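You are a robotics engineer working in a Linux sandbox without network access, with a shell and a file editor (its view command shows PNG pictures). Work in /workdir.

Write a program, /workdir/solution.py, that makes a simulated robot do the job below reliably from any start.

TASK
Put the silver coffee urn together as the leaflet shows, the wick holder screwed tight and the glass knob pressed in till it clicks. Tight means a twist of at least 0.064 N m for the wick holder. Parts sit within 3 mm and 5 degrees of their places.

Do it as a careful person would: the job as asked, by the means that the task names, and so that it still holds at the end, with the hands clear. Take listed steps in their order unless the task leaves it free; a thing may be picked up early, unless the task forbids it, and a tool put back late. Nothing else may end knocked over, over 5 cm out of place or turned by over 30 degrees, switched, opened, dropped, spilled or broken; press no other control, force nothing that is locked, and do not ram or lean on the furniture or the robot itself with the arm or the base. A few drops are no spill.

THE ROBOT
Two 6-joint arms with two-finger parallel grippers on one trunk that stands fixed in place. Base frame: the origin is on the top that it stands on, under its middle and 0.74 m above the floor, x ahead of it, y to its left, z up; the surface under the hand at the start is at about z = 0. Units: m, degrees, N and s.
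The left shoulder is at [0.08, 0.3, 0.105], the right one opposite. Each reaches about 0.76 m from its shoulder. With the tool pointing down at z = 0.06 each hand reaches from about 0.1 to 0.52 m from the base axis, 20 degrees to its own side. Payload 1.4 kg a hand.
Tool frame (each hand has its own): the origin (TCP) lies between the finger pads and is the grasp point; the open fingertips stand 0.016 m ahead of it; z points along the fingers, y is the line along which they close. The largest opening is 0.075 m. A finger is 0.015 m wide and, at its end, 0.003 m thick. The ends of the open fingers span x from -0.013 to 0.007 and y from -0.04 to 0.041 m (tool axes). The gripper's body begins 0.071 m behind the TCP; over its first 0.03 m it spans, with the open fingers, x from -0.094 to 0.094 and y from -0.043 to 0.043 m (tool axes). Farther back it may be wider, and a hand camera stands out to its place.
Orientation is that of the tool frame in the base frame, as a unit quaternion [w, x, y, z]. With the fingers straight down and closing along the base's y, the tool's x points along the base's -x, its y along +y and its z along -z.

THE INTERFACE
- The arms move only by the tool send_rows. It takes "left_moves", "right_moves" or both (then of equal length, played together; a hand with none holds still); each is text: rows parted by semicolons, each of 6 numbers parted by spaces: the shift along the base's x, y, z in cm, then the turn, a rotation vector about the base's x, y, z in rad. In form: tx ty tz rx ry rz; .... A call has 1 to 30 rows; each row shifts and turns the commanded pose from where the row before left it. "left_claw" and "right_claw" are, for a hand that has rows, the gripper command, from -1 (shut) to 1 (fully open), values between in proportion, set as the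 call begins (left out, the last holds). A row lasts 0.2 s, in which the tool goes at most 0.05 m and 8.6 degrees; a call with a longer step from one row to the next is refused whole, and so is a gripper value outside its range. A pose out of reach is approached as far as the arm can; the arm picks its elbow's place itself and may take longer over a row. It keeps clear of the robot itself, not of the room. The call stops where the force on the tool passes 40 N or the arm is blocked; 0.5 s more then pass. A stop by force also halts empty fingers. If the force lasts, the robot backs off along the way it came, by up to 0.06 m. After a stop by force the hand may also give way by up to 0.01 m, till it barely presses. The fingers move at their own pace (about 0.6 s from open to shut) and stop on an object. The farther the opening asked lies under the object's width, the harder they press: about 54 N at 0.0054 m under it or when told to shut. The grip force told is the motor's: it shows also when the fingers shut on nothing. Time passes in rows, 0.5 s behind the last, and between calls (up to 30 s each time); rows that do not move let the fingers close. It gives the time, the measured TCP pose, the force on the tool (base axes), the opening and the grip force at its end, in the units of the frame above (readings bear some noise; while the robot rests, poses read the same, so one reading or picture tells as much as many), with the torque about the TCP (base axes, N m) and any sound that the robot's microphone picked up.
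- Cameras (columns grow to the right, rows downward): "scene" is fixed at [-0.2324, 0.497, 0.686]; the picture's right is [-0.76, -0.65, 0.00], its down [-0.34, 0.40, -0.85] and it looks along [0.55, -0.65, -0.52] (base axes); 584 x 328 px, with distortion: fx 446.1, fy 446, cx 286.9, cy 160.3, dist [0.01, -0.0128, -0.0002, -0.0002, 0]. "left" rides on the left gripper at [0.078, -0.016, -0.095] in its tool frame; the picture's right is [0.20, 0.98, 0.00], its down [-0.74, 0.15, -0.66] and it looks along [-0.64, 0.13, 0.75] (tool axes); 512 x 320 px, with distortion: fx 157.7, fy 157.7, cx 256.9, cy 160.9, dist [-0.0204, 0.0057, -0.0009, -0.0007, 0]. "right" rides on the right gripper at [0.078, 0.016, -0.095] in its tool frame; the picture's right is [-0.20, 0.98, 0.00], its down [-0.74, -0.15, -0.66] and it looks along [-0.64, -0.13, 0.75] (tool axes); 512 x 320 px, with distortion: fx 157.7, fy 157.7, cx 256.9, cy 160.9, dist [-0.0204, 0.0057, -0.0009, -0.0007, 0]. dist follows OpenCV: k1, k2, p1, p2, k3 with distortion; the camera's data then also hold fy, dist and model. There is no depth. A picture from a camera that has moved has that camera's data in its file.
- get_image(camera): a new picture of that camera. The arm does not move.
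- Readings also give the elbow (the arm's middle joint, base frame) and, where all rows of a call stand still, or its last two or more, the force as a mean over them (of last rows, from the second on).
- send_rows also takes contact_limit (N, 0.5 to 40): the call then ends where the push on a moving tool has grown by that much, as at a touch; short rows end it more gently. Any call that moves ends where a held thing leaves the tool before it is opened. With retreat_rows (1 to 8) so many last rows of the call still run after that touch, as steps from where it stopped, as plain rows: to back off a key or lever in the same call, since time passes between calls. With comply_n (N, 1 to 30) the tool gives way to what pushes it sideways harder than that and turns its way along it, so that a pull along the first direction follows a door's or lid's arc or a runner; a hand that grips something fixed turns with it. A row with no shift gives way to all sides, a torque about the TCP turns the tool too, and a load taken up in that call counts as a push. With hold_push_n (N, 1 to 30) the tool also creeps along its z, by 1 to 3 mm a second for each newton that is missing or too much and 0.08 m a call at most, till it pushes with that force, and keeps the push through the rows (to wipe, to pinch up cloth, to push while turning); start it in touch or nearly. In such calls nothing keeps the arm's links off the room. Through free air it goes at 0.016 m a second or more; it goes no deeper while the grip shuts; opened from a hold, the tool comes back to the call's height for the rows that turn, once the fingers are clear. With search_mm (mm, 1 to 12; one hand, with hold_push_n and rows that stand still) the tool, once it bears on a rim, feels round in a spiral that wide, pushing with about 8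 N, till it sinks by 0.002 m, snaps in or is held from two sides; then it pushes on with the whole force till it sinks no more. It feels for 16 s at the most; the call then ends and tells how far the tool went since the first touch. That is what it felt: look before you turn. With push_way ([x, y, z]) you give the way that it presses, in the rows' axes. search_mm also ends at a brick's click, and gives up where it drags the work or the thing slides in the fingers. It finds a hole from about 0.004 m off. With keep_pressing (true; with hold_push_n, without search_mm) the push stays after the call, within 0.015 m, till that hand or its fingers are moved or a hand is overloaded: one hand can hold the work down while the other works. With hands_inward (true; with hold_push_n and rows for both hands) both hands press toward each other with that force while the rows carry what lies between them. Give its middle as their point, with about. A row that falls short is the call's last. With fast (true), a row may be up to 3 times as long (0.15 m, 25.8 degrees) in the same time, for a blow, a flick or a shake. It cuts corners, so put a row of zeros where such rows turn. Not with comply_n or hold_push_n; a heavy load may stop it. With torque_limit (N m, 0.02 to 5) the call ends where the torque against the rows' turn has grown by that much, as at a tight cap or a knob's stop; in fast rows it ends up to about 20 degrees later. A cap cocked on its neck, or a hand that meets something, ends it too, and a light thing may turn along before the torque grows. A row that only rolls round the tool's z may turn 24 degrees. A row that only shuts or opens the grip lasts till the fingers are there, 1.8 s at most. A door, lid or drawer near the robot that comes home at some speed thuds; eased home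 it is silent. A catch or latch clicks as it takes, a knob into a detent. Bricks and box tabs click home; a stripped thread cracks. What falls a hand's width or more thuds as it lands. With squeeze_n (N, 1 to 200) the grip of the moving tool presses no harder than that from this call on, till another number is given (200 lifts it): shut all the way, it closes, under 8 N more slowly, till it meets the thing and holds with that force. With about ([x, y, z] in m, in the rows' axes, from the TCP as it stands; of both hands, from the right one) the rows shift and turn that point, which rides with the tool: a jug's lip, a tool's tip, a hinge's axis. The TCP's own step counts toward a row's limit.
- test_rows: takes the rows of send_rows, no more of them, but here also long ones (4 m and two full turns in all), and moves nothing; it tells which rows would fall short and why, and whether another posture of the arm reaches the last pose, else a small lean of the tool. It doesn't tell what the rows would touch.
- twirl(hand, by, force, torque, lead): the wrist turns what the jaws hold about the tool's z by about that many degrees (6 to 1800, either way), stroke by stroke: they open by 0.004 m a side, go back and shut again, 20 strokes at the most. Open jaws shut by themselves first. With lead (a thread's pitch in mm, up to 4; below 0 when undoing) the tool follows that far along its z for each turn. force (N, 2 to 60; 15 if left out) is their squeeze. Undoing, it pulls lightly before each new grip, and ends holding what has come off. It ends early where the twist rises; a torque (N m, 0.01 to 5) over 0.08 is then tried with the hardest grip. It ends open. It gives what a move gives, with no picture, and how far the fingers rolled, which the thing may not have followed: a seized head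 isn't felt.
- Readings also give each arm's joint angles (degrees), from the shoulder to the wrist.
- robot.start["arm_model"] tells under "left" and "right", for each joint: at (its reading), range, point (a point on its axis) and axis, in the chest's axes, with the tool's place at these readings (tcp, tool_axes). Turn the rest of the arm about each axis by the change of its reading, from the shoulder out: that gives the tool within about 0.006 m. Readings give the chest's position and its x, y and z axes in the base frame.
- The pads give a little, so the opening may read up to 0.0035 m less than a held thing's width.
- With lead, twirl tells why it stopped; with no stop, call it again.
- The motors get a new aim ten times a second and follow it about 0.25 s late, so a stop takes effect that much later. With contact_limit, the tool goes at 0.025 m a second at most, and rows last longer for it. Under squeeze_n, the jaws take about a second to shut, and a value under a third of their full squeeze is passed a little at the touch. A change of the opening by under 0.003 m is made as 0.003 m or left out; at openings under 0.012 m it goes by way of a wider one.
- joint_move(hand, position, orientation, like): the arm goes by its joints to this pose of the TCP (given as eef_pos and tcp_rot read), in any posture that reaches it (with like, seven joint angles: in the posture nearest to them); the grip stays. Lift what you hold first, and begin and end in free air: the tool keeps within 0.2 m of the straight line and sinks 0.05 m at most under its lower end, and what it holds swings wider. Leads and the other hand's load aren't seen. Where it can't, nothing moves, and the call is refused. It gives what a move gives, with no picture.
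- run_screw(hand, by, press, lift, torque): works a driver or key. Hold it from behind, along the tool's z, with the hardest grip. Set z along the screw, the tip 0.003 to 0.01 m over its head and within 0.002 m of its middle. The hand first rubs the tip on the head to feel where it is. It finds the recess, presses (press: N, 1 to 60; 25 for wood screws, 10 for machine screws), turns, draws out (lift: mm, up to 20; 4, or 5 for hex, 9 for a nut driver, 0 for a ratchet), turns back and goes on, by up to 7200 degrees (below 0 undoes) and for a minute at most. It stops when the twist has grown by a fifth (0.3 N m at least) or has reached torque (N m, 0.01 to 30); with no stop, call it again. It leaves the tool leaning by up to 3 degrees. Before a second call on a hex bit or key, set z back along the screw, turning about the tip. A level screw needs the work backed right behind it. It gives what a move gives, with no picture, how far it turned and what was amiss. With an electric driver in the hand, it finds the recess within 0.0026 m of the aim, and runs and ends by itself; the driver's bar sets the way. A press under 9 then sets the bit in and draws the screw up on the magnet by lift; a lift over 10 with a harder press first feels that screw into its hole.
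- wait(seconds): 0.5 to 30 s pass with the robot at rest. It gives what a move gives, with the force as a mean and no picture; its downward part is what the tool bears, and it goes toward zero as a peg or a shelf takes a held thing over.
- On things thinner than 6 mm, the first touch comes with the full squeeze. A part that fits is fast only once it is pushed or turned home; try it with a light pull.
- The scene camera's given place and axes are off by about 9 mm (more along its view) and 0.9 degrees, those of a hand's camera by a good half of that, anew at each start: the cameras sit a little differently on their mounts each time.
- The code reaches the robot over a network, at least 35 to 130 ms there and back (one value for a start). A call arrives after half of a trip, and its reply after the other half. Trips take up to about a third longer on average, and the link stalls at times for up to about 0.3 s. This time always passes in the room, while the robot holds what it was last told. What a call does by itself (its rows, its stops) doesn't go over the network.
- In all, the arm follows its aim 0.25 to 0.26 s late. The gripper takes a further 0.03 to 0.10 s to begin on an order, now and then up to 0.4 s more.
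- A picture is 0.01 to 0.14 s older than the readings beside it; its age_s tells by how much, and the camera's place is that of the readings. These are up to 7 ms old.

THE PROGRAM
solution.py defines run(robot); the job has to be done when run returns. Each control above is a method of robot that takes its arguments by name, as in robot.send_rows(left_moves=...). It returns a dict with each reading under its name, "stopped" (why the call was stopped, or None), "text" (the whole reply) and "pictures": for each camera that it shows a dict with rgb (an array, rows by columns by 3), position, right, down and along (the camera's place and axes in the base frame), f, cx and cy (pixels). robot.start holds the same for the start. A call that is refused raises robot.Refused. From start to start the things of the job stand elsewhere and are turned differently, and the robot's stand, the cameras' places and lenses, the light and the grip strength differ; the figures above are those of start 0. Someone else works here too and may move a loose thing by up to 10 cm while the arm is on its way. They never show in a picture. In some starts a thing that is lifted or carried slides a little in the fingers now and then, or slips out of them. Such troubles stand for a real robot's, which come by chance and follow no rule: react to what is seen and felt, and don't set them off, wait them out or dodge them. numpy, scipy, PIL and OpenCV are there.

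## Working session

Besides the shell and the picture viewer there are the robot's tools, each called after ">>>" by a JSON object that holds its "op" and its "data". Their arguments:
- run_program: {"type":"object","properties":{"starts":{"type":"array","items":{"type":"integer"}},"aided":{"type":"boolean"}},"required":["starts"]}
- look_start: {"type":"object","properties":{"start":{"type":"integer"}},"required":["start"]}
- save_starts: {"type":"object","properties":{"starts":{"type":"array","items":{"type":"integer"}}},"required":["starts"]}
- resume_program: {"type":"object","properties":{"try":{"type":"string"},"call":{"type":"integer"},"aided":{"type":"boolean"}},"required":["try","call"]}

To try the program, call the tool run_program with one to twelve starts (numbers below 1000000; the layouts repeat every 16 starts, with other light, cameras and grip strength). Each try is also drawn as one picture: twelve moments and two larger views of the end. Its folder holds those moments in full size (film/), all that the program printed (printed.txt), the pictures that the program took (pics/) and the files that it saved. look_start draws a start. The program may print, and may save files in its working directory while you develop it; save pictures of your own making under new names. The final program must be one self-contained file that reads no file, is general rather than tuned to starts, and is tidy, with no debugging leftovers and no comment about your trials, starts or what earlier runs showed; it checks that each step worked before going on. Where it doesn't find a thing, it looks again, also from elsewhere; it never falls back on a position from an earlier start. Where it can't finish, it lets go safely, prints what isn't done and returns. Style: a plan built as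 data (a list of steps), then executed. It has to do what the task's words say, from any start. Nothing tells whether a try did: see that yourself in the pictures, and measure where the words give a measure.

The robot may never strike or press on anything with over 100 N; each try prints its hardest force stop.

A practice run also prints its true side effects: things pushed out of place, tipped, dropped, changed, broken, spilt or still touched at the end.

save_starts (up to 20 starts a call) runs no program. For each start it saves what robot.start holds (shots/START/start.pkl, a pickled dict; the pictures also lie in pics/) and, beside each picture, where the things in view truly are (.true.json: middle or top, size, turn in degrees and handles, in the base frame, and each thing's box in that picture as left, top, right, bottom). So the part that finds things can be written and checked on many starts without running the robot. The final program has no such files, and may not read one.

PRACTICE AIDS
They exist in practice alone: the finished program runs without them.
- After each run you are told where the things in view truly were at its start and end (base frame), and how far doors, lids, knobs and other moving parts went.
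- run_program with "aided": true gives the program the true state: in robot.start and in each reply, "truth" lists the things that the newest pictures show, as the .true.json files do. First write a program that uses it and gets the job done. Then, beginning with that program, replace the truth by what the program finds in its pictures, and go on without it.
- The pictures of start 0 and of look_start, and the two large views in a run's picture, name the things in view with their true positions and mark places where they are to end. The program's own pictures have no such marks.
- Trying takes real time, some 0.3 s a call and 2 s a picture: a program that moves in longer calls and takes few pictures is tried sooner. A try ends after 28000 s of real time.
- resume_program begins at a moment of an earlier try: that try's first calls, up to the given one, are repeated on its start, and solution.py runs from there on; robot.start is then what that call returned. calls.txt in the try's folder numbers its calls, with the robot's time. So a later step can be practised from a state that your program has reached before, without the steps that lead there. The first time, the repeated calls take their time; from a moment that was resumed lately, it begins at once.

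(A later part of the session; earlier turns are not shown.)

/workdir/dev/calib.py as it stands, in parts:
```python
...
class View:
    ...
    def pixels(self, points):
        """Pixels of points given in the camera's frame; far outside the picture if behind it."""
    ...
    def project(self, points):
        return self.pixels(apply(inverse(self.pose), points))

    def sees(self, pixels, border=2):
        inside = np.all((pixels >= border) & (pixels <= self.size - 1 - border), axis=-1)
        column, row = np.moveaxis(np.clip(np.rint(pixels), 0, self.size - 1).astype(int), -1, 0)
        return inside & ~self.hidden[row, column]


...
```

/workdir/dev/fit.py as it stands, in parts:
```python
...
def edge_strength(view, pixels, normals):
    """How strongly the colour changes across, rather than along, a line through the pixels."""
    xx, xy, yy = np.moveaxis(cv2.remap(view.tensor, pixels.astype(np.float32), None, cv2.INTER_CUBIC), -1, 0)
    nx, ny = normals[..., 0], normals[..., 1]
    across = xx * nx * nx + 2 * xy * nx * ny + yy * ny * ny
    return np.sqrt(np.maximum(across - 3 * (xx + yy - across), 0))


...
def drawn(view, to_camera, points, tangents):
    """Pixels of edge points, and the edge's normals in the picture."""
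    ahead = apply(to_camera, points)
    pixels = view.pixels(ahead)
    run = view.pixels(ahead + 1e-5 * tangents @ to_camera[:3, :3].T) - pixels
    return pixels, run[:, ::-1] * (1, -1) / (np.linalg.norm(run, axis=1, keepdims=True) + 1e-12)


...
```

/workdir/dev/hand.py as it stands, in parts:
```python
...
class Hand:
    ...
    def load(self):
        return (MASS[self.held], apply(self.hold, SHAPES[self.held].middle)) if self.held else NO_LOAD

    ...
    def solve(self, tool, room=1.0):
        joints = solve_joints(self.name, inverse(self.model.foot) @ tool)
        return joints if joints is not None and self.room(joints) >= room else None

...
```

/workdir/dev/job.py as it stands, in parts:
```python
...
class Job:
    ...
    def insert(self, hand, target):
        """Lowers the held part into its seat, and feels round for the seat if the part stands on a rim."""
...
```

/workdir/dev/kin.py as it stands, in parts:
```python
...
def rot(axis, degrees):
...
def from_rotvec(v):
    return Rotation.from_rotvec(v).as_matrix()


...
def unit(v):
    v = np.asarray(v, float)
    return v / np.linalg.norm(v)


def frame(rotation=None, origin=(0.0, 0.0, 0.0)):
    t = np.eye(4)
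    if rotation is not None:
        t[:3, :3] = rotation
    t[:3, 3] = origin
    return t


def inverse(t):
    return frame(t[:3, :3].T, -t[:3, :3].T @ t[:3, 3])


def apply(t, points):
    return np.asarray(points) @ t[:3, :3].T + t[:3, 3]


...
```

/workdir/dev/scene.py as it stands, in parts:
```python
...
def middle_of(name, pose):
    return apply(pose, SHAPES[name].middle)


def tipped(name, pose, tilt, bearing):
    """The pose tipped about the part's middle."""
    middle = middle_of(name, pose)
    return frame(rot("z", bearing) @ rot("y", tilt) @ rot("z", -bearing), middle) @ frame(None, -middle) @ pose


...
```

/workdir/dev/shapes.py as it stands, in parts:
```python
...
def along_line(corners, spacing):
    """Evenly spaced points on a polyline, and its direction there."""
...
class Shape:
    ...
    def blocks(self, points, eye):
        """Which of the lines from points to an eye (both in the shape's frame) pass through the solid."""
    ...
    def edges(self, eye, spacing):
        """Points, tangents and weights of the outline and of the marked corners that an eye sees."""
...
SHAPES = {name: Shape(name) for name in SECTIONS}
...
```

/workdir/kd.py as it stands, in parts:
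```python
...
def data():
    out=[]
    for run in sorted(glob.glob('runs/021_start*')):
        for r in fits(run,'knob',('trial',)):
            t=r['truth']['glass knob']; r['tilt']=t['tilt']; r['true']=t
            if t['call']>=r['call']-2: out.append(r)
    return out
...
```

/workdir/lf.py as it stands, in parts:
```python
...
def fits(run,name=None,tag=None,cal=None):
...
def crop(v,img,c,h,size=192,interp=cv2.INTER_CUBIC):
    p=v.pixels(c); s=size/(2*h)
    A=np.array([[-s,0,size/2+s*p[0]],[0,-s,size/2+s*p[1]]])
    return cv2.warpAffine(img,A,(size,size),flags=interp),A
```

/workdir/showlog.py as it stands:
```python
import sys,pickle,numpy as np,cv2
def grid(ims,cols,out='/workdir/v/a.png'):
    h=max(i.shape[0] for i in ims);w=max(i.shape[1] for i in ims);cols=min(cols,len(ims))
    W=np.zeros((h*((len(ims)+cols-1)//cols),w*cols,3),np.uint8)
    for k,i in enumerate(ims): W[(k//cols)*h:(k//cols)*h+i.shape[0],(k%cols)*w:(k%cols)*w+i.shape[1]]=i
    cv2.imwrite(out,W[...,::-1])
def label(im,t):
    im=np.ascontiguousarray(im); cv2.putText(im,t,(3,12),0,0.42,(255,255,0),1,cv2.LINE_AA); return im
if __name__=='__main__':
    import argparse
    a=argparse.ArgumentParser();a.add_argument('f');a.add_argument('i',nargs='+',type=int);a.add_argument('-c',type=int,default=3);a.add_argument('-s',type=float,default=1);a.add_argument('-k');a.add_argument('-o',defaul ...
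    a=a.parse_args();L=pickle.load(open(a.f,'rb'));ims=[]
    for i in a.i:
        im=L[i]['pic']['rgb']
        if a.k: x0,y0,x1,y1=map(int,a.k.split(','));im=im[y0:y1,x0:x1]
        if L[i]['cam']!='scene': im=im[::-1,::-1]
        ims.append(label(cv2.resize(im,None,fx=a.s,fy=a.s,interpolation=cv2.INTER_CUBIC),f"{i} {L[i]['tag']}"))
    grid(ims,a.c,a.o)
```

```bash
cd /workdir; cat kd.py lf.py ed.py sim.py lg.sh; ls runs | tr '\n' ' '
```

```text
from lf import *
from showlog import grid
import os
def data():
    out=[]
    for run in sorted(glob.glob('runs/021_start*')):
        for r in fits(run,'knob',('trial',)):
            t=r['truth']['glass knob']; r['tilt']=t['tilt']; r['true']=t
            if t['call']>=r['call']-2: out.append(r)
    return out
if __name__=='__main__':
    D=data(); print(len(D),sorted(r['tilt'] for r in D)); ims=[]
    pick=[next(r for r in D[k:] if abs(r['tilt']-t)<4) for t,k in ((0,3),(53,0),(90,20),(127,0),(180,0),(90,50)) if any(abs(r['tilt']-t)<4 for r in D[k:])]
    for r in pick:
        for v in r['views']:
            c=apply(inverse(v.pose),middle_of('knob',r['pose'])); h=0.023*v.focal[0]/c[2]
            ims.append(crop(v,(255*(v.rgb/255.)**.7).astype(np.uint8),c,h,170)[0])
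    grid(ims,6)
"""load fits.pkl / survey.pkl as Views"""
import sys,pickle,glob; sys.path.insert(0,'dev')
import scene as _s, builtins
from plan import *
import scene, scan, fit as fitm
scene.note=lambda *a:None
np.set_printoptions(precision=1,suppress=True,linewidth=200,legacy='1.25')
def arms(run):
    S=pickle.load(open(run+'/survey.pkl','rb')); A={}
    for n,m in S['arms'].items():
        a=ArmModel.__new__(ArmModel); vars(a).update(m); A[n]=a
    return A,S
def mk(d,A):
    v=View.__new__(View); vars(v).update(d); v.arm=A[d['hand']]; return prepare(v)
def fits(run,name=None,tag=None,cal=None):
    A,_=arms(cal or run); out=[]
    with open(run+'/fits.pkl','rb') as f:
        while True:
            try: r=pickle.load(f)
            except EOFError: break
            if (name is None or r['name']==name) and (tag is None or r['tag'] in tag):
                r['views']=[mk(d,A) for d in r['views']]; r['run']=run; out.append(r)
    return out
def crop(v,img,c,h,size=192,interp=cv2.INTER_CUBIC):
    p=v.pixels(c); s=size/(2*h)
    A=np.array([[-s,0,size/2+s*p[0]],[0,-s,size/2+s*p[1]]])
    return cv2.warpAffine(img,A,(size,size),flags=interp),A
def sub(path,a,b):
    path='/workdir/dev/'+path+'.py'; s=open(path).read(); assert s.count(a)==1,(path,s.count(a),a); open(path,'w').write(s.replace(a,b))
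def between(path,a,b,new):
    path='/workdir/dev/'+path+'.py'; s=open(path).read(); assert s.count(a)==1,(path,s.count(a),a); i=s.index(a); j=s.index(b,i+1) if b else len(s); open(path,'w').write(s[:i]+new+s[j:])
"""offline stand-in: a Job from a checkpoint with an oracle that allows all"""
import sys,pickle,os; os.makedirs('/tmp/simcwd',exist_ok=True); sys.path.insert(0,'/workdir/dev'); here=os.getcwd(); os.chdir('/tmp/simcwd')
import harness; from harness import *
import scene as _sc, job as _jb, hand as _hd, plan as _pl
os.chdir(here)
def _note(*a): print('   ',*a)
for m in (_sc,_jb,_hd,_pl): m.note=_note
class Fake:
    Refused=RuntimeError; start={}
    def test_rows(s,**k): return {'text':'every row is in reach'}
def load(path):
    r=Fake(); r.start={'left_grip_width':.04,'right_grip_width':.04}
    return begin(r,path)[0]
#!/bin/bash
# lg.sh RUN lo hi [width]: log lines with call numbers in range, without gap lines
awk -v lo=$2 -v hi=$3 '{c=substr($1,2)+0} c>=lo && c<=hi' runs/$1/log.txt | grep -v -e '^\[[0-9]* [0-9]*s\]  *gap' -e CHECKPOINT | cut -c1-${4:-200}
002_start3 003_start3 004_start3 004_start6 005_start3 006_start3 007_start16 007_start21 007_start22 007_start28 008_start17 008_start23 008_start25 008_start26 008_start29 008_start30 009_start3 010_start3 011_start3 012_start3 013_start3 014_start3 015_start3 016_start3 017_start3 018_start3 019_start32 019_start37 019_start38 019_start41 020_start3 020_start32 021_start42 021_start43 021_start44 021_start45 021_start46 021_start47 021_start48 021_start49 021_start50 021_start52 021_start55 021_start56 
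```

```bash
cd /workdir; cat > k1.py <<'E'
from kd import *
D=data(); print(len(D),sorted(round(r['tilt']) for r in D)); print(D[0]['true'])
ims=[]
import sys
for r in D[int(sys.argv[1])::int(sys.argv[2])][:6]:
    for v in [r['views'][i] for i in (0,2,4)]:
        c=apply(inverse(v.pose),middle_of('knob',r['pose'])); h=0.023*v.focal[0]/c[2]
        im=crop(v,(255*(v.rgb/255.)**.7).astype(np.uint8),c,h,170)[0]; cv2.putText(im,'%s %d'%(r['run'][-2:],r['tilt']),(2,12),0,.45,(255,255,0))
        ims.append(im)
        R,G,B=np.moveaxis(v.rgb.astype(np.float32),-1,0); ch=(B-R)/(R+G+B+30)
        ch=np.clip((ch+0.25)/0.35,0,1)*255
        ims.append(crop(v,np.dstack([ch]*3).astype(np.uint8),c,h,170)[0])
grid(ims,6)
E
python3 k1.py 2 13
```

```text
82 [0, 0, 0, 0, 0, 0, 0, 0, 0, 0, 0, 0, 0, 0, 0, 0, 0, 0, 0, 0, 52, 52, 52, 52, 53, 53, 53, 53, 53, 90, 90, 90, 90, 90, 90, 90, 90, 90, 90, 90, 90, 90, 90, 90, 90, 90, 90, 90, 90, 90, 90, 90, 90, 90, 90, 90, 90, 90, 90, 90, 90, 90, 90, 90, 126, 126, 127, 127, 127, 127, 127, 127, 127, 127, 127, 162, 162, 162, 180, 180, 180, 180]
{'name': 'glass knob', 'centre': [0.241, -0.645, 0.022], 'size': [0.027, 0.027, 0.027], 'yaw': -98.0, 'tilt': 0, 'foot_top_z': [0.008, 0.035], 'call': 576}
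```

View /workdir/v/a.png

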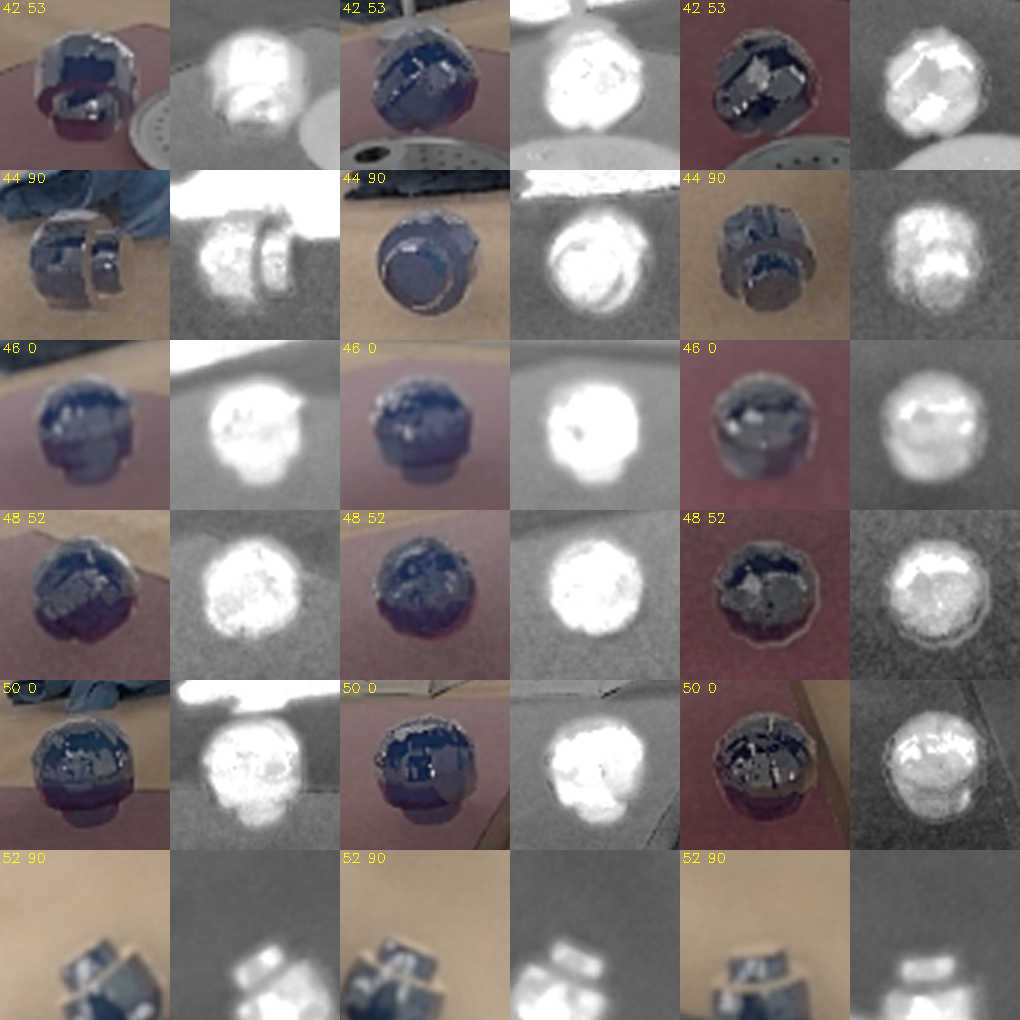

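```bash
cd /workdir; cat > k2.py <<'E'
from kd import *
import time,sys
S=SHAPES['knob']
def chroma(v):
    if not hasattr(v,'cool'):
        R,G,B=np.moveaxis(cv2.GaussianBlur(v.rgb.astype(np.float32),(0,0),0.7),-1,0); v.cool=(B-R)/(R+G+B+30)
    return v.cool
def sil(pose,v):
    eye=apply(inverse(pose),v.pose[:3,3]); P,T,w=S.edges(eye,0.0012)
    out=P-S.middle; out/=np.linalg.norm(out,axis=1,keepdims=True)
    Q=P+0.0002*out
    keep=~S.blocks(eye+2*(Q-eye),eye)
    return P[keep],T[keep]
def samp(im,p): return cv2.remap(im,p.astype(np.float32),None,cv2.INTER_CUBIC)
def match(v,pose,P,T,reach,mode):
    tc=inverse(v.pose)@pose; px,n=drawn(v,tc,P,T); c=v.pixels(apply(tc,S.middle))
    n=n*np.sign(np.sum(n*(px-c),1))[:,None]
    steps=np.arange(-np.ceil(5*reach)-1,np.ceil(5*reach)+2)/2
    pr=px[:,None]+steps[:,None]*n[:,None]; C=chroma(v); N=n[:,None]
    if mode==0: st=np.maximum(samp(C,pr-0.7*N)-samp(C,pr+0.7*N),0)/0.04
    elif mode==1: st=edge_strength(v,pr,N)*np.clip((samp(C,pr-2.5*N)-samp(C,pr+2*N))/0.08,0,1)
    elif mode==2:
        st=np.sqrt(edge_strength(v,pr,N)*np.maximum(samp(C,pr-1*N)-samp(C,pr+1*N),0)/0.05)
    elif mode==3: st=edge_strength(v,pr,N)
    st=st*v.sees(pr,0)
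    l,m,r=st[:,:-2],st[:,1:-1],st[:,2:]
    way=steps[1:-1]+0.25*(l-r)/np.minimum(l-2*m+r,-1e-6)
    merit=np.where((m>l)&(m>=r),m**2/(1+m**2)*np.exp(-0.5*np.minimum((way/reach)**2,50)),0)
    rows,b=np.arange(len(P)),merit.argmax(1)
    return n,np.clip(way[rows,b],steps[0],steps[-1]),merit[rows,b],v.sees(px)
def tfit(pose,views,mode,reaches=(1.5,1.0,0.7,0.7),rot_=1e-4):
    sils=[sil(pose,v) for v in views]; drift=np.zeros(6); F=np.diag(np.r_[[0.01]*3,[rot_]*3]**-2.)
    for reach in reaches:
        info=F.copy(); pull=-F@drift; tot=0; cnt=0; centre=apply(pose,S.middle)
        for v,(P,T) in zip(views,sils):
            n,way,m,seen=match(v,pose,P,T,reach,mode); pl=apply(pose,P); a=apply(inverse(v.pose),pl)
            sl=np.column_stack([n,-np.sum(n*a[:,:2],1)/a[:,2]])*v.focal[0]/a[:,2:]@v.pose[:3,:3].T
            sl=np.hstack([sl,np.cross(pl-centre,sl)]); tr=m/(reach+.3)**2
            info+=sl.T@(sl*tr[:,None]); pull+=sl.T@(tr*way); tot+=m.sum(); cnt+=seen.sum()
        step=np.linalg.solve(info,pull); drift+=step
        pose=frame(from_rotvec(step[3:]),centre+step[:3])@frame(None,-centre)@pose
    return pose,tot/(cnt+10)
HYP=[(0,0),(180,0)]+[(t,b) for t in (54,90,126) for b in range(0,360,20)]
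def est(r,mode,sel):
    views=[r['views'][i] for i in sel]; p0=frame(None,middle_of('knob',r['pose'])-S.middle)
    p0=tfit(p0,views,mode,(5,4,3,2,2))[0]
    res=[(tfit(tipped('knob',p0,t,b),views,mode),t,b) for t,b in HYP]
    return res
if __name__=='__main__':
    D=data(); mode=int(sys.argv[1]); sel=eval(sys.argv[2]); bad=0; M=[]
    for k,r in enumerate(D):
        res=est(r,mode,sel); (p,s),t,b=max(res,key=lambda x:x[0][1]); tr=min((0,54,90,126,180),key=lambda x:abs(x-r['tilt']))
        right=max(x[0][1] for x in res if x[1]==tr); wrong=max(x[0][1] for x in res if x[1]!=tr); M.append(right-wrong)
        if right<wrong+0.01: print(k,r['run'][-2:],'true',r['tilt'],'got',t,b,'%.2f %.2f'%(right,wrong))
    print('mode',mode,'wrong',np.sum(np.array(M)<0),'margin pct',np.round(np.percentile(M,(10,25,50))*100,1))
E
(time python3 k2.py 0 "range(6)" > /tmp/o0 &  python3 k2.py 1 "range(6)" > /tmp/o1; wait) 2>&1 | grep real; tail -n 22 /tmp/o0 /tmp/o1
```

```text
real	0m56.339s
==> /tmp/o0 <==
56 50 true 162 got 54 160 0.21 0.22
57 50 true 127 got 126 80 0.30 0.29
59 50 true 90 got 54 200 0.21 0.23
61 52 true 0 got 126 340 0.11 0.14
62 52 true 90 got 54 260 0.08 0.09
63 52 true 90 got 126 160 0.08 0.09
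64 52 true 90 got 54 260 0.08 0.09
65 52 true 90 got 126 200 0.08 0.08
66 52 true 90 got 126 160 0.08 0.09
67 52 true 90 got 54 260 0.08 0.09
68 55 true 0 got 126 320 0.25 0.26
69 55 true 90 got 126 20 0.22 0.23
70 55 true 90 got 126 40 0.12 0.14
71 55 true 90 got 0 0 0.19 0.22
72 55 true 126 got 54 180 0.22 0.22
73 55 true 90 got 54 160 0.19 0.20
74 55 true 90 got 90 20 0.31 0.30
76 56 true 127 got 54 180 0.25 0.25
77 56 true 127 got 54 180 0.22 0.23
78 56 true 180 got 54 180 0.19 0.23
81 56 true 127 got 54 240 0.25 0.26
mode 0 wrong 63 margin pct [-4.2 -2.5 -1.2]

==> /tmp/o1 <==
52 49 true 53 got 126 320 0.34 0.35
53 49 true 90 got 54 200 0.35 0.35
56 50 true 162 got 126 100 0.27 0.34
57 50 true 127 got 126 60 0.41 0.41
58 50 true 180 got 180 0 0.38 0.38
59 50 true 90 got 54 200 0.34 0.38
61 52 true 0 got 90 180 0.15 0.19
64 52 true 90 got 90 20 0.13 0.12
65 52 true 90 got 90 20 0.13 0.13
69 55 true 90 got 54 200 0.38 0.39
70 55 true 90 got 126 120 0.14 0.14
71 55 true 90 got 54 160 0.33 0.35
72 55 true 126 got 54 180 0.32 0.32
73 55 true 90 got 54 160 0.34 0.36
74 55 true 90 got 54 280 0.43 0.44
76 56 true 127 got 54 220 0.34 0.36
77 56 true 127 got 90 200 0.34 0.35
78 56 true 180 got 126 340 0.34 0.34
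79 56 true 90 got 54 220 0.40 0.42
80 56 true 162 got 54 240 0.28 0.37
81 56 true 127 got 54 220 0.36 0.37
mode 1 wrong 43 margin pct [-4.  -1.7 -0.3]
```

```bash
cd /workdir; cat > k3.py <<'E'
from k2 import *
D=data(); ims=[]; mode=int(sys.argv[1])
for k in eval(sys.argv[2]):
    r=D[k]; res=est(r,mode,range(6)); tr=min((0,54,90,126,180),key=lambda x:abs(x-r['tilt']))
    (p,s),t,b=max([x for x in res if x[1]==tr],key=lambda x:x[0][1])
    for v in r['views']:
        c=apply(inverse(v.pose),middle_of('knob',p)); h=0.02*v.focal[0]/c[2]
        im,A=crop(v,(255*(v.rgb/255.)**.7).astype(np.uint8),c,h,170); P,T=sil(p,v); m=match(v,p,P,T,0.7,mode)[2]
        for q,mm in zip(v.project(apply(p,P))@A[:,:2].T+A[:,2],m): cv2.circle(im,tuple(np.int32(q*8)),6,(int(255*(1-mm)),int(255*min(1,mm*1.5)),0),-1,cv2.LINE_AA,3)
        cv2.putText(im,'%d %d %d %.2f h%d'%(k,t,b,s,h),(2,12),0,.45,(255,255,0)); ims.append(im)
grid(ims,6)
E
python3 k3.py 1 "(0,15,53,57,69,76)"
```

```text
(no output)
```

View /workdir/v/a.png

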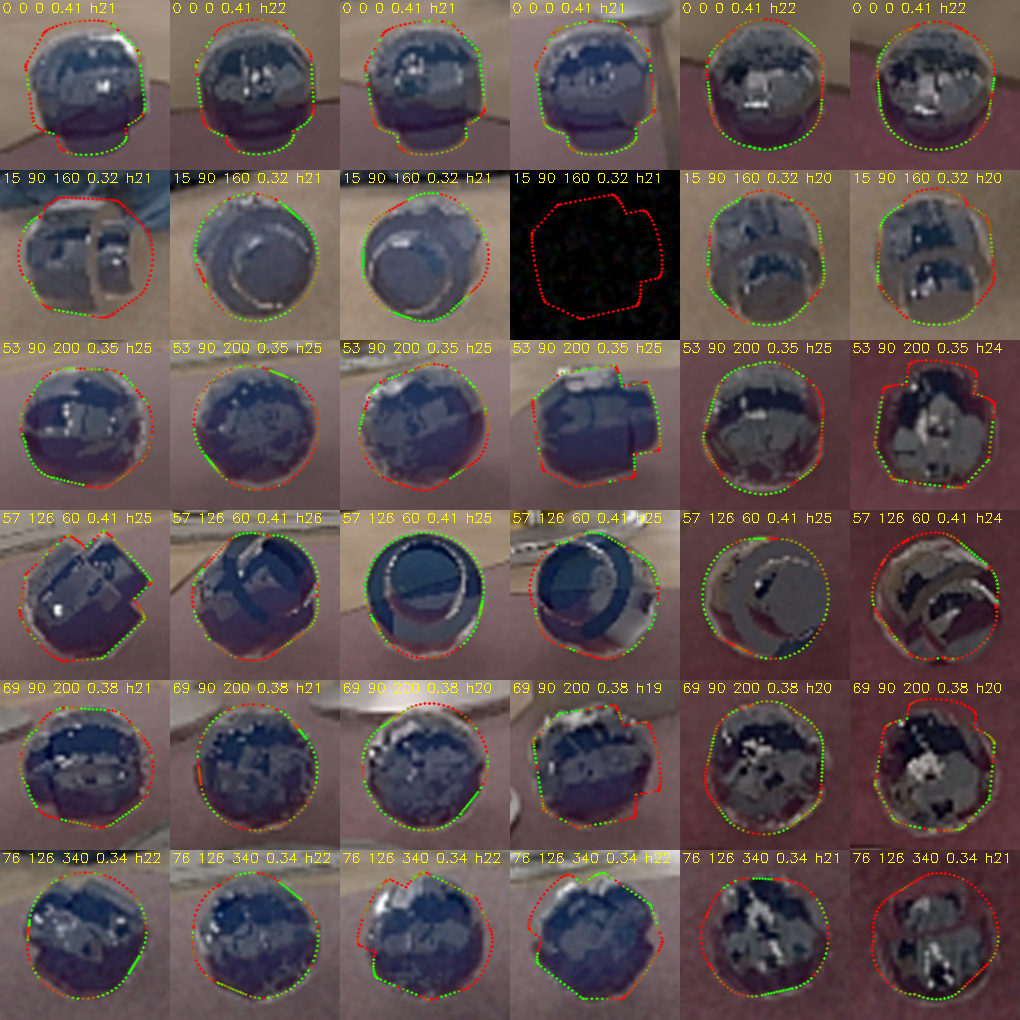

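```bash
cd /workdir; cat > k4.py <<'E'
from kd import *
import time,sys
S=SHAPES['knob']
ANG=np.radians(np.arange(0,360,5)); RAD=np.arange(0.004,0.022,0.00025); CS=np.column_stack([np.cos(ANG),np.sin(ANG)])
flat=along_line(S.corner,0.0007)[0]; flat=np.vstack([flat[flat[:,0]>0.007],S.corner])
SKIN=np.vstack([np.column_stack([r*np.cos(a),r*np.sin(a),z+0*a]) for r,z in flat for a in [np.radians(np.arange(0,360,4))]])-S.middle
def basis(v,c):
    s=unit(c-v.pose[:3,3]); u=unit(np.cross(s,v.pose[:3,1])); return np.array([u,np.cross(s,u),s])
def polar(v,c):
    B=basis(v,c); px=v.project(c+RAD[None,:,None]*(CS@B[:2])[:,None]).astype(np.float32)
    return cv2.remap(v.rgb.astype(np.float32),px,None,cv2.INTER_CUBIC),v.sees(px,0)
def profile(R,v,c):
    p=SKIN@R.T@basis(v,c).T; d=np.linalg.norm(c-v.pose[:3,3]); r=np.hypot(p[:,0],p[:,1])*d/(d+p[:,2])
    out=np.zeros(72); np.maximum.at(out,np.rint(np.arctan2(p[:,1],p[:,0])/np.radians(5)).astype(int)%72,r); return out
def clue(rgb,seen,mode):
    R,G,B=np.moveaxis(rgb,-1,0); C=(B-R)/(R+G+B+30); g=ndimage.gaussian_filter
    if mode==0:
        F=-g(C,(0.7,2.5),order=(0,1),mode=('wrap','nearest'))/0.008; F=np.maximum(F,0); F=F**2/(1+F**2)
    elif mode==1:
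        F=-g(C,(0.7,3),order=(0,1),mode=('wrap','nearest')); F=np.maximum(F,0); F=F/(F[:,12:56].max(1,keepdims=True)+0.002)
    elif mode==2:
        fg=np.median(C[:,:16]); bg=np.median(C[:,52:62],1)[:,None]; w=np.clip((fg-bg)/0.08,0,1)
        p=np.clip((C-bg)/np.maximum(fg-bg,0.04)/0.7,0,1); F=np.cumsum((2*p-1)*w*seen,1)/10; F=np.maximum(F-F.max(1,keepdims=True)+w,0)
    elif mode==3:
        L=np.log(rgb+15); E=np.sqrt(np.sum(g(L,(0.7,2,0),order=(0,1,0),mode=('wrap','nearest','nearest'))**2,2))
        gate=np.clip(-g(C,(0.7,6),order=(0,1),mode=('wrap','nearest'))/0.004,0,1); F=E*gate; F=F/(F[:,12:56].max(1,keepdims=True)+0.005)
    elif mode==4:
        fg=np.median(rgb[:,:16].reshape(-1,3),0); bg=ndimage.gaussian_filter1d(np.median(rgb[:,52:60],1),0.7,axis=0,mode='wrap')[:,None]
        n=lambda x:x/(x.sum(-1,keepdims=True)+30)
        d=np.linalg.norm(n(g(rgb,(0.5,1.5,0),mode=('wrap','nearest','nearest')))-n(bg),axis=2); full=np.linalg.norm(n(fg)-n(bg),axis=2); w=np.clip(full/0.05,0,1)
        p=np.clip(d/np.maximum(full,0.03)/0.7,0,1); F=np.cumsum((2*p-1)*w*seen,1)/10; F=np.maximum(F-F.max(1,keepdims=True)+w,0)
    elif mode==5: return (clue(rgb,seen,1)+clue(rgb,seen,2)+clue(rgb,seen,3))/3
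    return F*seen
def best(F,prof,reach,step,sizes,pen):
    s=np.arange(-reach,reach+1e-9,step); G=np.array(list(product(s,s,sizes)))
    r=prof[:,None,:]+(G[:,:2]@CS.T+G[:,2:])[None]
    sc=F[np.arange(72),np.clip(np.rint((r-RAD[0])/0.00025).astype(int),0,len(RAD)-1)].mean(-1)-pen*np.sum(G[:,:2]**2,1)/0.001**2
    return sc.max(1),G[sc.argmax(1)]
def recentre(views,c,shifts,w):
    A=np.eye(3)*0.01; b=np.zeros(3)
    for v,s,ww in zip(views,shifts,w): B=basis(v,c)[:2]; A+=ww*B.T@B; b+=ww*B.T@s[:2]
    return c+np.linalg.solve(A,b)
HYP=[(0,0),(180,0)]+[(t,b) for t in (54,90,126) for b in range(0,360,10)]
ROT=[rot('z',b)@rot('y',t) for t,b in HYP]
def prep(r):
    views=r['views']; c=middle_of('knob',r['pose'])
    for reach in (0.006,0.006,0.004,0.002):
        o=[best(clue(*polar(v,c),1),np.full((1,72),0.0137),reach,0.0005,[0],0) for v in views]
        c=recentre(views,c,[x[1][0] for x in o],[x[0][0] for x in o])
    return dict(c=c,pol=[polar(v,c) for v in views],prof=[np.array([profile(R,v,c) for R in ROT]) for v in views],tilt=r['tilt'],run=r['run'],true=r['true'])
if __name__=='__main__':
    pickle.dump([prep(r) for r in data()],open('/tmp/kp.pkl','wb'))
E
cat > k5.py <<'E'
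from k4 import *
P=pickle.load(open('/tmp/kp.pkl','rb')); T=np.array([h[0] for h in HYP])
def ev(mode,sizes=(-0.0008,-0.0004,0),pen=0.01,sels=(range(6),range(4),(0,2,3),(0,3,4)),show=False):
    SC=[np.array([best(clue(*pol,mode),prof,0.0012,0.0004,sizes,pen)[0] for pol,prof in zip(p['pol'],p['prof'])]) for p in P]
    for sel in sels:
        M=[];U=[]
        for k,(p,sc) in enumerate(zip(P,SC)):
            s=sc[list(sel)].mean(0); tr=min((0,54,90,126,180),key=lambda x:abs(x-p['tilt'])); m=s[T==tr].max()-s[T!=tr].max(); M.append(m)
            U.append((s[0]-s[1:].max())*(1 if tr==0 else -1))
            if show and m<0.003 and sel==sels[0]: print(k,p['run'][-2:],p['tilt'],HYP[s.argmax()],HYP[np.where(T==tr,s,0).argmax()],'%.3f %.3f'%(s.max(),m))
        print('mode',mode,sizes,tuple(sel),'wrong',np.sum(np.array(M)<0),'upright wrong',np.sum(np.array(U)<0),np.round(np.percentile(M,(10,25,50))*100,1),np.round(np.sort(U)[:4]*100,1))
if __name__=='__main__':
    for m in range(6): ev(m,sels=(range(6),range(4)))
E
time python3 k4.py; time python3 k5.py
```

```text
mode 0 (-0.0008, -0.0004, 0) (0, 1, 2, 3, 4, 5) wrong 42 upright wrong 7 [-2.  -0.8 -0. ] [-2.1 -2.  -1.4 -0.6]
mode 0 (-0.0008, -0.0004, 0) (0, 1, 2, 3) wrong 45 upright wrong 7 [-3.1 -1.2 -0.4] [-4.2 -3.1 -1.7 -1.4]
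mode 1 (-0.0008, -0.0004, 0) (0, 1, 2, 3, 4, 5) wrong 41 upright wrong 7 [-1.5 -1.   0. ] [-2.9 -1.9 -1.3 -0.4]
mode 1 (-0.0008, -0.0004, 0) (0, 1, 2, 3) wrong 49 upright wrong 7 [-2.4 -1.2 -0.4] [-5.4 -2.4 -1.6 -1.5]
mode 2 (-0.0008, -0.0004, 0) (0, 1, 2, 3, 4, 5) wrong 25 upright wrong 3 [-1.9 -0.4  0.6] [-2.2 -1.8 -1.1 -0. ]
mode 2 (-0.0008, -0.0004, 0) (0, 1, 2, 3) wrong 28 upright wrong 4 [-2.6 -0.5  0.4] [-3.3 -1.6 -0.6 -0.1]
mode 3 (-0.0008, -0.0004, 0) (0, 1, 2, 3, 4, 5) wrong 22 upright wrong 5 [nan nan nan] [-6.  -1.8 -1.3 -1. ]
mode 3 (-0.0008, -0.0004, 0) (0, 1, 2, 3) wrong 26 upright wrong 7 [nan nan nan] [-8.8 -5.1 -3.6 -1.7]
mode 4 (-0.0008, -0.0004, 0) (0, 1, 2, 3, 4, 5) wrong 23 upright wrong 3 [-0.9 -0.   0.8] [-3.9 -1.  -0.2 -0. ]
mode 4 (-0.0008, -0.0004, 0) (0, 1, 2, 3) wrong 21 upright wrong 2 [-1.1 -0.1  0.9] [-5.3 -0.7 -0.   0. ]
mode 5 (-0.0008, -0.0004, 0) (0, 1, 2, 3, 4, 5) wrong 22 upright wrong 2 [nan nan nan] [-3.6 -1.1 -0.   0.2]
mode 5 (-0.0008, -0.0004, 0) (0, 1, 2, 3) wrong 25 upright wrong 2 [nan nan nan] [-4.9 -1.1 -0.   0. ]
real	0m15.692s
user	0m14.957s
sys	0m0.913s
/workdir/k4.py:25: RuntimeWarning: invalid value encountered in log
  L=np.log(rgb+15); E=np.sqrt(np.sum(g(L,(0.7,2,0),order=(0,1,0),mode=('wrap','nearest','nearest'))**2,2))

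real	0m22.528s
user	0m19.705s
sys	0m3.024s
```

```bash
cd /workdir; cat > k6.py <<'E'
from k5 import *
ev(4,sels=(range(6),),show=True)
E
python3 k6.py; python3 - <<'E'
import sys; sys.path.insert(0,'/workdir')
import pickle
P=pickle.load(open('/tmp/kp.pkl','rb'))
print([(k,p['tilt'],p['true']['yaw']) for k,p in enumerate(P) if p['tilt']>5][:30])
E
```

```text
1 42 90 (126, 340) (90, 190) 0.871 -0.002
2 42 53 (90, 290) (54, 230) 0.829 -0.009
12 43 90 (126, 40) (90, 200) 0.849 -0.000
14 44 53 (0, 0) (54, 180) 0.899 -0.032
15 44 90 (126, 340) (90, 350) 0.705 -0.003
16 44 90 (90, 60) (90, 60) 0.796 0.003
19 44 90 (54, 190) (90, 230) 0.857 -0.009
20 44 90 (126, 290) (90, 230) 0.813 -0.007
22 45 0 (126, 180) (0, 0) 0.336 -0.002
23 45 90 (126, 330) (90, 140) 0.855 -0.010
24 45 52 (90, 60) (54, 160) 0.235 -0.003
25 45 52 (180, 0) (54, 350) 0.434 -0.004
27 46 52 (54, 230) (54, 230) 0.908 0.002
32 46 162 (90, 10) (180, 0) 0.839 -0.010
33 47 0 (126, 0) (0, 0) 0.887 -0.010
34 47 90 (90, 250) (90, 250) 0.827 0.002
41 48 52 (126, 320) (54, 140) 0.924 -0.001
49 49 126 (126, 60) (126, 60) 0.788 0.002
50 49 180 (180, 0) (180, 0) 0.837 0.002
56 50 162 (54, 240) (180, 0) 0.853 -0.038
58 50 180 (126, 10) (180, 0) 0.828 -0.001
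59 50 90 (126, 20) (90, 210) 0.839 -0.011
61 52 0 (54, 170) (0, 0) 0.587 -0.039
62 52 90 (90, 350) (90, 350) 0.096 0.000
63 52 90 (90, 80) (90, 80) 0.085 0.002
66 52 90 (90, 20) (90, 20) 0.081 0.002
70 55 90 (54, 240) (90, 170) 0.432 -0.002
72 55 126 (90, 90) (126, 340) 0.778 -0.000
73 55 90 (126, 330) (90, 320) 0.716 -0.000
76 56 127 (90, 20) (126, 210) 0.820 -0.006
80 56 162 (54, 240) (180, 0) 0.855 -0.013
mode 4 (-0.0008, -0.0004, 0) (0, 1, 2, 3, 4, 5) wrong 23 upright wrong 3 [-0.9 -0.   0.8] [-3.9 -1.  -0.2 -0. ]
[(1, 90, 91.0), (2, 53, -11.0), (5, 90, 148.0), (6, 90, 18.0), (8, 90, -119.0), (10, 90, -36.0), (12, 90, -74.0), (14, 53, -125.0), (15, 90, -100.0), (16, 90, -39.0), (17, 90, 36.0), (19, 90, -51.0), (20, 90, 137.0), (23, 90, -124.0), (24, 52, -122.0), (25, 52, -121.0), (27, 52, -160.0), (29, 90, -46.0), (31, 90, -34.0), (32, 162, -117.0), (34, 90, 158.0), (35, 90, 64.0), (36, 180, -58.0), (37, 90, -51.0), (38, 90, 12.0), (39, 127, -4.0), (41, 52, -82.0), (42, 90, -166.0), (43, 127, -147.0), (44, 90, -117.0)]
```

```bash
cd /workdir; cat > k6.py <<'E'
from k5 import *
D=data(); ims=[]
for k in eval(sys.argv[1]):
    p=P[k]; r=D[k]; out=[best(clue(*pol,4),prof,0.0012,0.0004,(-0.0008,-0.0004,0),0.01) for pol,prof in zip(p['pol'],p['prof'])]
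    s=np.mean([o[0] for o in out],0); tr=min((0,54,90,126,180),key=lambda x:abs(x-p['tilt'])); a,b=np.where(T==tr,s,0).argmax(),np.where(T!=tr,s,0).argmax()
    for v,o,prof in zip(r['views'],out,p['prof']):
        c=apply(inverse(v.pose),p['c']); h=0.019*v.focal[0]/c[2]
        im,A=crop(v,(255*(v.rgb/255.)**.7).astype(np.uint8),c,h,170)
        for i,col in ((b,(255,0,0)),(a,(0,255,0))):
            g=o[1][i]; rr=prof[i]+CS@g[:2]+g[2]
            for q in v.project(p['c']+rr[:,None]*(CS@basis(v,p['c'])[:2]))@A[:,:2].T+A[:,2]: cv2.circle(im,tuple(np.int32(q*8)),5,col,-1,cv2.LINE_AA,3)
        cv2.putText(im,'%d %d %+.0f'%(k,p['tilt'],1000*(o[0][a]-o[0][b])),(2,12),0,.45,(255,255,0)); ims.append(im)
grid(ims,6)
E
python3 k6.py "(2,12,14,19,33,59)"
```

```text
(no output)
```

View /workdir/v/a.png

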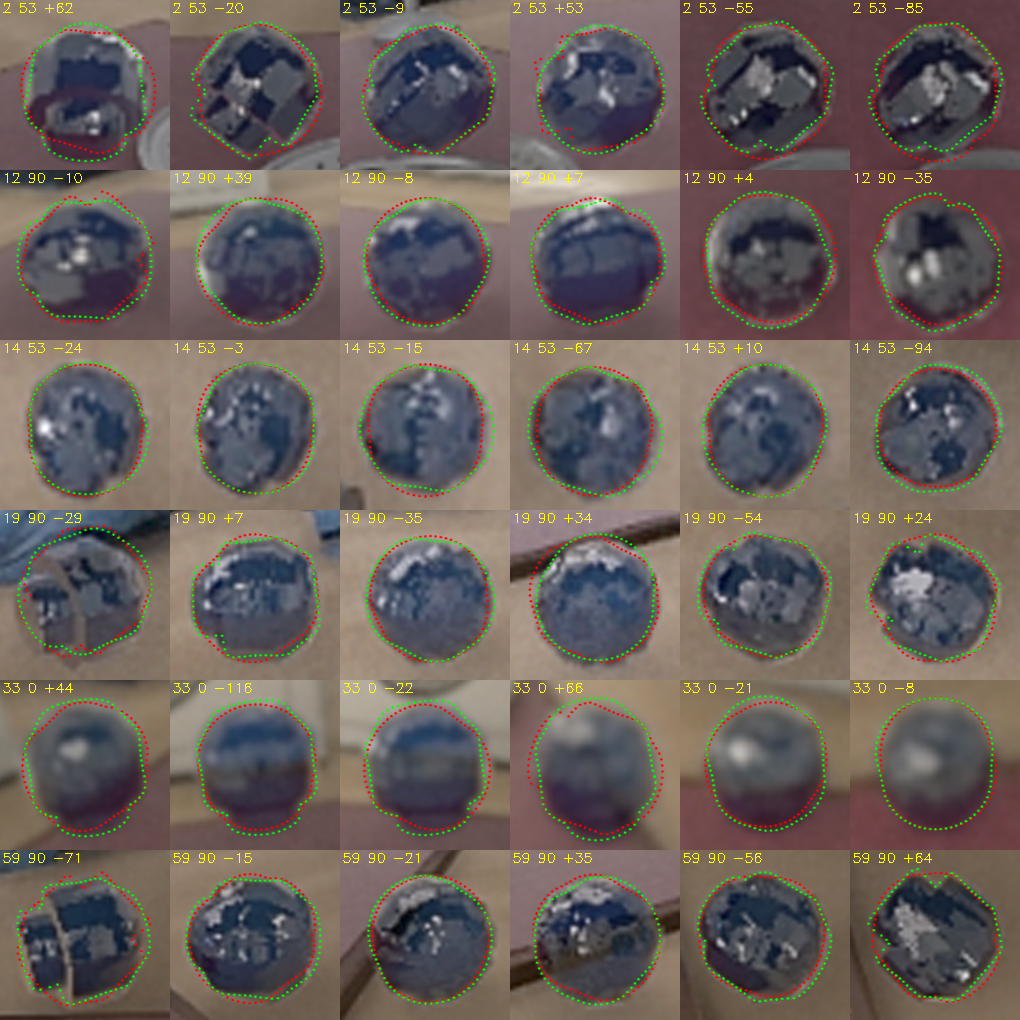

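```bash
cd /workdir
python3 - <<'E'
import sys; sys.path.insert(0,'/workdir')
import pickle,glob,numpy as np
for run in sorted(glob.glob('/workdir/runs/021_start*'))+sorted(glob.glob('/workdir/runs/019_start*')):
    last={}; ev=[]
    with open(run+'/fits.pkl','rb') as f:
        while True:
            try: r=pickle.load(f)
            except EOFError: break
            if r['tag']=='trial': break
            for n,t in r['truth'].items():
                if n in last and t['call']!=last[n]['call']:
                    d=np.linalg.norm(np.array(t['centre'])-last[n]['centre'])
                    if (d>0.004 or abs(t['tilt']-last[n]['tilt'])>4) and t['centre'][2]<0.065 and last[n]['centre'][2]<0.065 and r['name'].split()[0] not in n: ev.append((n,last[n]['call'],t['call'],round(d*1000),t['tilt'],r['name']))
                last[n]=t
    print(run[-6:],ev[:6])
print(list(last))
E
```

```text
Traceback (most recent call last):
  File "<stdin>", line 13, in <module>
KeyError: 'tilt'
```

```bash
cd /workdir; ./lg.sh 021_start42 0 200 170 | head -50; grep -n '!!' runs/021_start55/log.txt | head -5 | cut -c1-250
```

```text
[82 83s] calibrated {'left': 9488, 'right': 20668}
[82 83s] search plinth [0.66, 0.67, 0.66, 0.3, 0.3] 0.67 [ 237.1 -339.1 -4.2] 1.3
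[82 83s] search pot [0.67, 0.26, 0.27, 0.24, 0.18] 0.67 [341.6 -82.2 2.5] 1.2
[82 83s] search stand [0.6, 0.58, 0.26, 0.24, 0.21] 0.6 [230.7 -44.4 4.3] 0.8
[82 83s] search lid [0.8, 0.3, 0.15, 0.23, 0.28] 0.79 [ 360. -484.1 3.1] 1.3
[82 83s] search basket [0.71, 0.24, 0.3, 0.23, 0.25] 0.71 [ 244.1 -475.5 4.8] 1.0
[82 83s] search spreader [0.7, 0.34, 0.3, 0.11, 0.3] 0.7 [ 259.8 -563.  4.5] 2.4
[82 83s] search burner [0.62, 0.62, 0.16, 0.17, 0.11] 0.62 [ 215.2 -150.4 4.5] 1.5
[82 83s] search stem [0.57, 0.37, 0.32, 0.26, 0.05] 0.56 [ 386.9 -649.9 3.2] 1.1
[82 83s] search wick holder [0.68, 0.27] 0.68 [ 343.2 -159.5 2.8] 2.0
[82 83s] search knob [0.49, 0.24, 0.2, 0.31, 0.25] 0.63 [ 257.5 -653.3 5.6] 48.6
[82 83s]  plinth [ 237.2 -339.1 2.8] tilt 1.3 true@82 [ 224. -343. 7.] yaw 86.0 tilt 0
[82 83s]  pot [342.5 -82.1 45.8] tilt 1.2 true@82 [329. -70. 52.] yaw -173.0 tilt 0
[82 83s]  stand [231.1 -44.4 35.3] tilt 0.8 true@82 [220. -48. 39.] yaw -83.0 tilt 0
[82 83s]  lid [ 360.3 -484.1 19.5] tilt 1.3 true@82 [ 346. -489. 25.] yaw 115.0 tilt 0
[82 83s]  basket [ 244.3 -475.3 20.8] tilt 1.0 true@82 [ 230. -479. 24.] yaw 5.0 tilt 0
[82 83s]  spreader [ 260. -563.1 11. ] tilt 2.4 true@82 [ 245. -567. 15.] yaw -90.0 tilt 0
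[82 83s]  burner [ 215.6 -150.6 19.5] tilt 1.5 true@82 [ 204. -154. 23.] yaw -139.0 tilt 0
[82 83s]  stem [ 387.7 -649.8 48.2] tilt 1.1 true@82 [ 371. -654. 53.] yaw 105.0 tilt 0
[82 83s]  wick holder [ 343.6 -159.7 13.3] tilt 2.0 true@82 [ 332. -164. 19.] yaw 79.0 tilt 0
[82 83s]  knob [ 256.5 -643.2 14.5] tilt 48.6 true@54 [ 241. -645. 22.] yaw -98.0 tilt 0
[90 119s] inspect burner score 0.61 [62. 53.] at [ 215.7 -150.2 4.3] tilt 1.1 moved [ 0.5 0.2 -0.2] [-0.2 -0.4 0.5] true@90 [ 204. -154. 23.] yaw -139.0 tilt 0
 File "solution.py", line 1687, in run
 job.perform(action, name); checkpoint(job, action + ' ' + name)
 ~~~~~~~~~~~^^^^^^^^^^^^^^
 File "solution.py", line 1569, in perform
 raise Trouble(f"{ATTEMPTS} attempts have failed")
<run_path>.Trouble: 6 attempts have failed

114:[469 456s]  !! stopped in row 11 (right hand): the force on the tool passed its limit at 65 N (the readings are from after the stop); the commanded pose is now the measured one {'stops so far': '1, the hardest at 65 N'} 
126:[479 462s]  !! None {'stops so far': '1, the hardest at 65 N'} 
127:[480 464s]  !! None {'stops so far': '1, the hardest at 65 N'} 
128:[484 468s]  !! None {'stops so far': '1, the hardest at 65 N'} 
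129:[485 469s]  !! None {'stops so far': '1, the hardest at 65 N'} 
```

```bash
cd /workdir; cat > ev.py <<'E'
"""ev.py RUNGLOB: things that moved on the table while another part was being handled"""
import pickle,glob,sys,numpy as np
for run in sorted(glob.glob('runs/'+sys.argv[1])):
    last={}; ev=[]
    with open(run+'/fits.pkl','rb') as f:
        while True:
            try: r=pickle.load(f)
            except EOFError: break
            if r['tag']=='trial': break
            for n,t in r['truth'].items():
                if 'tilt' not in t: continue
                if n in last and t['call']!=last[n]['call']:
                    d=np.linalg.norm(np.array(t['centre'])-last[n]['centre'])
                    if (d>0.004 or abs(t['tilt']-last[n]['tilt'])>4) and t['centre'][2]<0.065 and last[n]['centre'][2]<0.065 and (r['name'].split()[0] not in n or r['tag']=='inspect' and d<0.12): ev.append((n.split()[-1],last[n]['call'],t['call'],round(d*1000),t['tilt'],r['name']))
                last[n]=t
    print(run[-6:],ev[:5])
print(list(last))
E
python3 ev.py '021_*'; ./lg.sh 021_start42 91 215 150 | grep -v -e '^ ' -e held -e base| head -24;  sed -n 108,113p runs/021_start55/log.txt | cut -c1-200; awk '$1>=466 && $1<=470' runs/021_start55/moves.txt | cut -c1-200
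```

```text
tart42 [('burner', 220, 243, 7, 0, 'burner'), ('pot', 220, 243, 10, 0, 'burner'), ('rail', 373, 377, 86, 0, 'burner'), ('burner', 379, 394, 10, 0, 'burner'), ('rail', 379, 394, 86, 0, 'burner')]
tart43 [('burner', 202, 217, 11, 0, 'burner'), ('holder', 275, 344, 6, 0, 'wick holder'), ('holder', 344, 405, 4, 0, 'stand'), ('stand', 424, 461, 9, 0, 'stand'), ('t-shirt', 528, 533, 24, 0, 'stem')]
tart44 [('burner', 202, 217, 10, 0, 'burner'), ('holder', 267, 281, 7, 0, 'wick holder'), ('stand', 429, 449, 8, 0, 'stand'), ('t-shirt', 449, 457, 24, 0, 'pot'), ('t-shirt', 469, 476, 24, 0, 'pot')]
tart45 [('burner', 343, 359, 9, 0, 'burner'), ('holder', 429, 444, 9, 0, 'wick holder'), ('stand', 600, 615, 9, 0, 'stand'), ('rail', 61, 683, 43, 0, 'stem'), ('t-shirt', 662, 810, 24, 0, 'spreader')]
tart46 [('burner', 198, 213, 10, 0, 'burner'), ('holder', 267, 282, 8, 0, 'wick holder'), ('stand', 360, 378, 9, 0, 'stand'), ('t-shirt', 378, 386, 24, 0, 'pot'), ('t-shirt', 386, 392, 24, 0, 'pot')]
tart47 [('burner', 200, 215, 10, 0, 'burner'), ('t-shirt', 243, 267, 24, 0, 'wick holder'), ('t-shirt', 267, 283, 24, 0, 'wick holder'), ('t-shirt', 283, 305, 24, 0, 'wick holder'), ('t-shirt', 305, 321, 24, 0, 'wick holder')]
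tart48 [('holder', 281, 312, 7, 0, 'wick holder'), ('holder', 312, 370, 4, 0, 'stand'), ('rail', 312, 370, 86, 0, 'stand'), ('rail', 381, 390, 86, 0, 'stand'), ('stand', 393, 408, 9, 0, 'stand')]
tart49 [('burner', 200, 215, 10, 0, 'burner'), ('t-shirt', 215, 227, 24, 0, 'wick holder'), ('t-shirt', 237, 247, 24, 0, 'wick holder'), ('holder', 249, 265, 8, 0, 'wick holder'), ('holder', 265, 326, 4, 0, 'stand')]
tart50 [('burner', 204, 223, 10, 0, 'burner'), ('holder', 273, 290, 8, 0, 'wick holder'), ('stand', 372, 391, 10, 0, 'stand'), ('t-shirt', 455, 462, 24, 0, 'stem'), ('rail', 367, 464, 43, 0, 'stem')]
tart52 [('burner', 328, 345, 10, 0, 'burner'), ('holder', 379, 398, 8, 0, 'wick holder'), ('holder', 398, 456, 4, 0, 'stand'), ('stand', 480, 496, 10, 0, 'stand'), ('t-shirt', 572, 604, 24, 0, 'basket')]
tart55 [('burner', 170, 185, 10, 0, 'burner'), ('burner', 217, 232, 11, 0, 'burner')]
tart56 [('burner', 206, 221, 10, 0, 'burner'), ('t-shirt', 221, 229, 24, 0, 'wick holder'), ('t-shirt', 246, 252, 24, 0, 'wick holder'), ('holder', 254, 270, 8, 0, 'wick holder'), ('holder', 270, 328, 4, 0, 'stand')]
['urn plinth', 'spirit burner', 'urn stand', 'urn pot', 'pump stem', 'coffee basket', 'spreader plate', 'urn lid', 'wick holder', 'glass knob', 'pot board', 'folded t-shirt', 'basket board', 'napkin holder', 'urn leaflet', 'gallery rail']
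[210 119s] grasp burner right [ 48.5 1.1 126.2 52.8 0.6 28.5] pitch 0
[214 143s] hover burner score 0.65 [65.] at [ 215.2 -149.8 4.1] tilt 1.1 moved [-0.5 0.4 -0.2] [ 0.2 -0.1 -0. ] true@214 [ 204. -154. 23.] yaw -139.0 
[409 379s] trial knob score 0.50 [44. 43. 47. 48. 42. 34.] at [ 291.1 -210.6 5.8] tilt 0.0 moved [-0.1 -0.1 -1.5] [-0. -0. -0.] true@409 [ 296. -210. 22.] yaw 28.0 tilt 0
[427 411s]  gap [0. 0.4 2.6] lag [-0.5 -0.2 0.7] F [0.3, -1.4, 1.1] T [-0.03, 0.07, 0.04] w 0.0253
[428 414s]  gap [0.4 0.8 2.2] lag [-0.2 0.2 5.3] F [-2.4, -4.1, 5.7] T [-0.06, 0.17, 0.05] w 0.0253
[432 421s] TRIAL width 25.3 pitch 32 -> 36 left 2.2 true@432 [ 253. -151. 22.] yaw 140.0 tilt 90
[433 421s]   true@433 [ 253. -151. 22.] yaw 140.0 tilt 90
[463 446s] trial knob score 0.37 [38. 24. 30. 25. 42. 38.] at [ 250.4 -150.  4.4] tilt 0.0 moved [ 2.3 1.6 -1.4] [0. 0. 0.] true@463 [ 253. -151. 22.] yaw 140.0 tilt 90
467 right rows 12 {'right_claw': 0.2266666666666668} tcp [ 292.2 -126.2  135.1] lag [-0.8  0.8 -2.8] F [-0.3, 0.0, -2.0] T [0.02, 0.0, 0.05] w 0.0461 0.1
468 right rows 8 {'right_claw': 0.2266666666666668} tcp [ 264.3 -140.7   85.9] lag [10.7 12.6 18.4] F [1.1, 2.1, 12.1] T [-0.42, -1.01, 0.08] w 0.0461 1.1
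469 right rows 19 {} tcp [ 274.4 -135.7   42.8] lag [20.9 17.8 15.6] F [4.3, 0.3, 0.7] T [-0.07, -0.06, 0.0] w 0.0461 0.1
```

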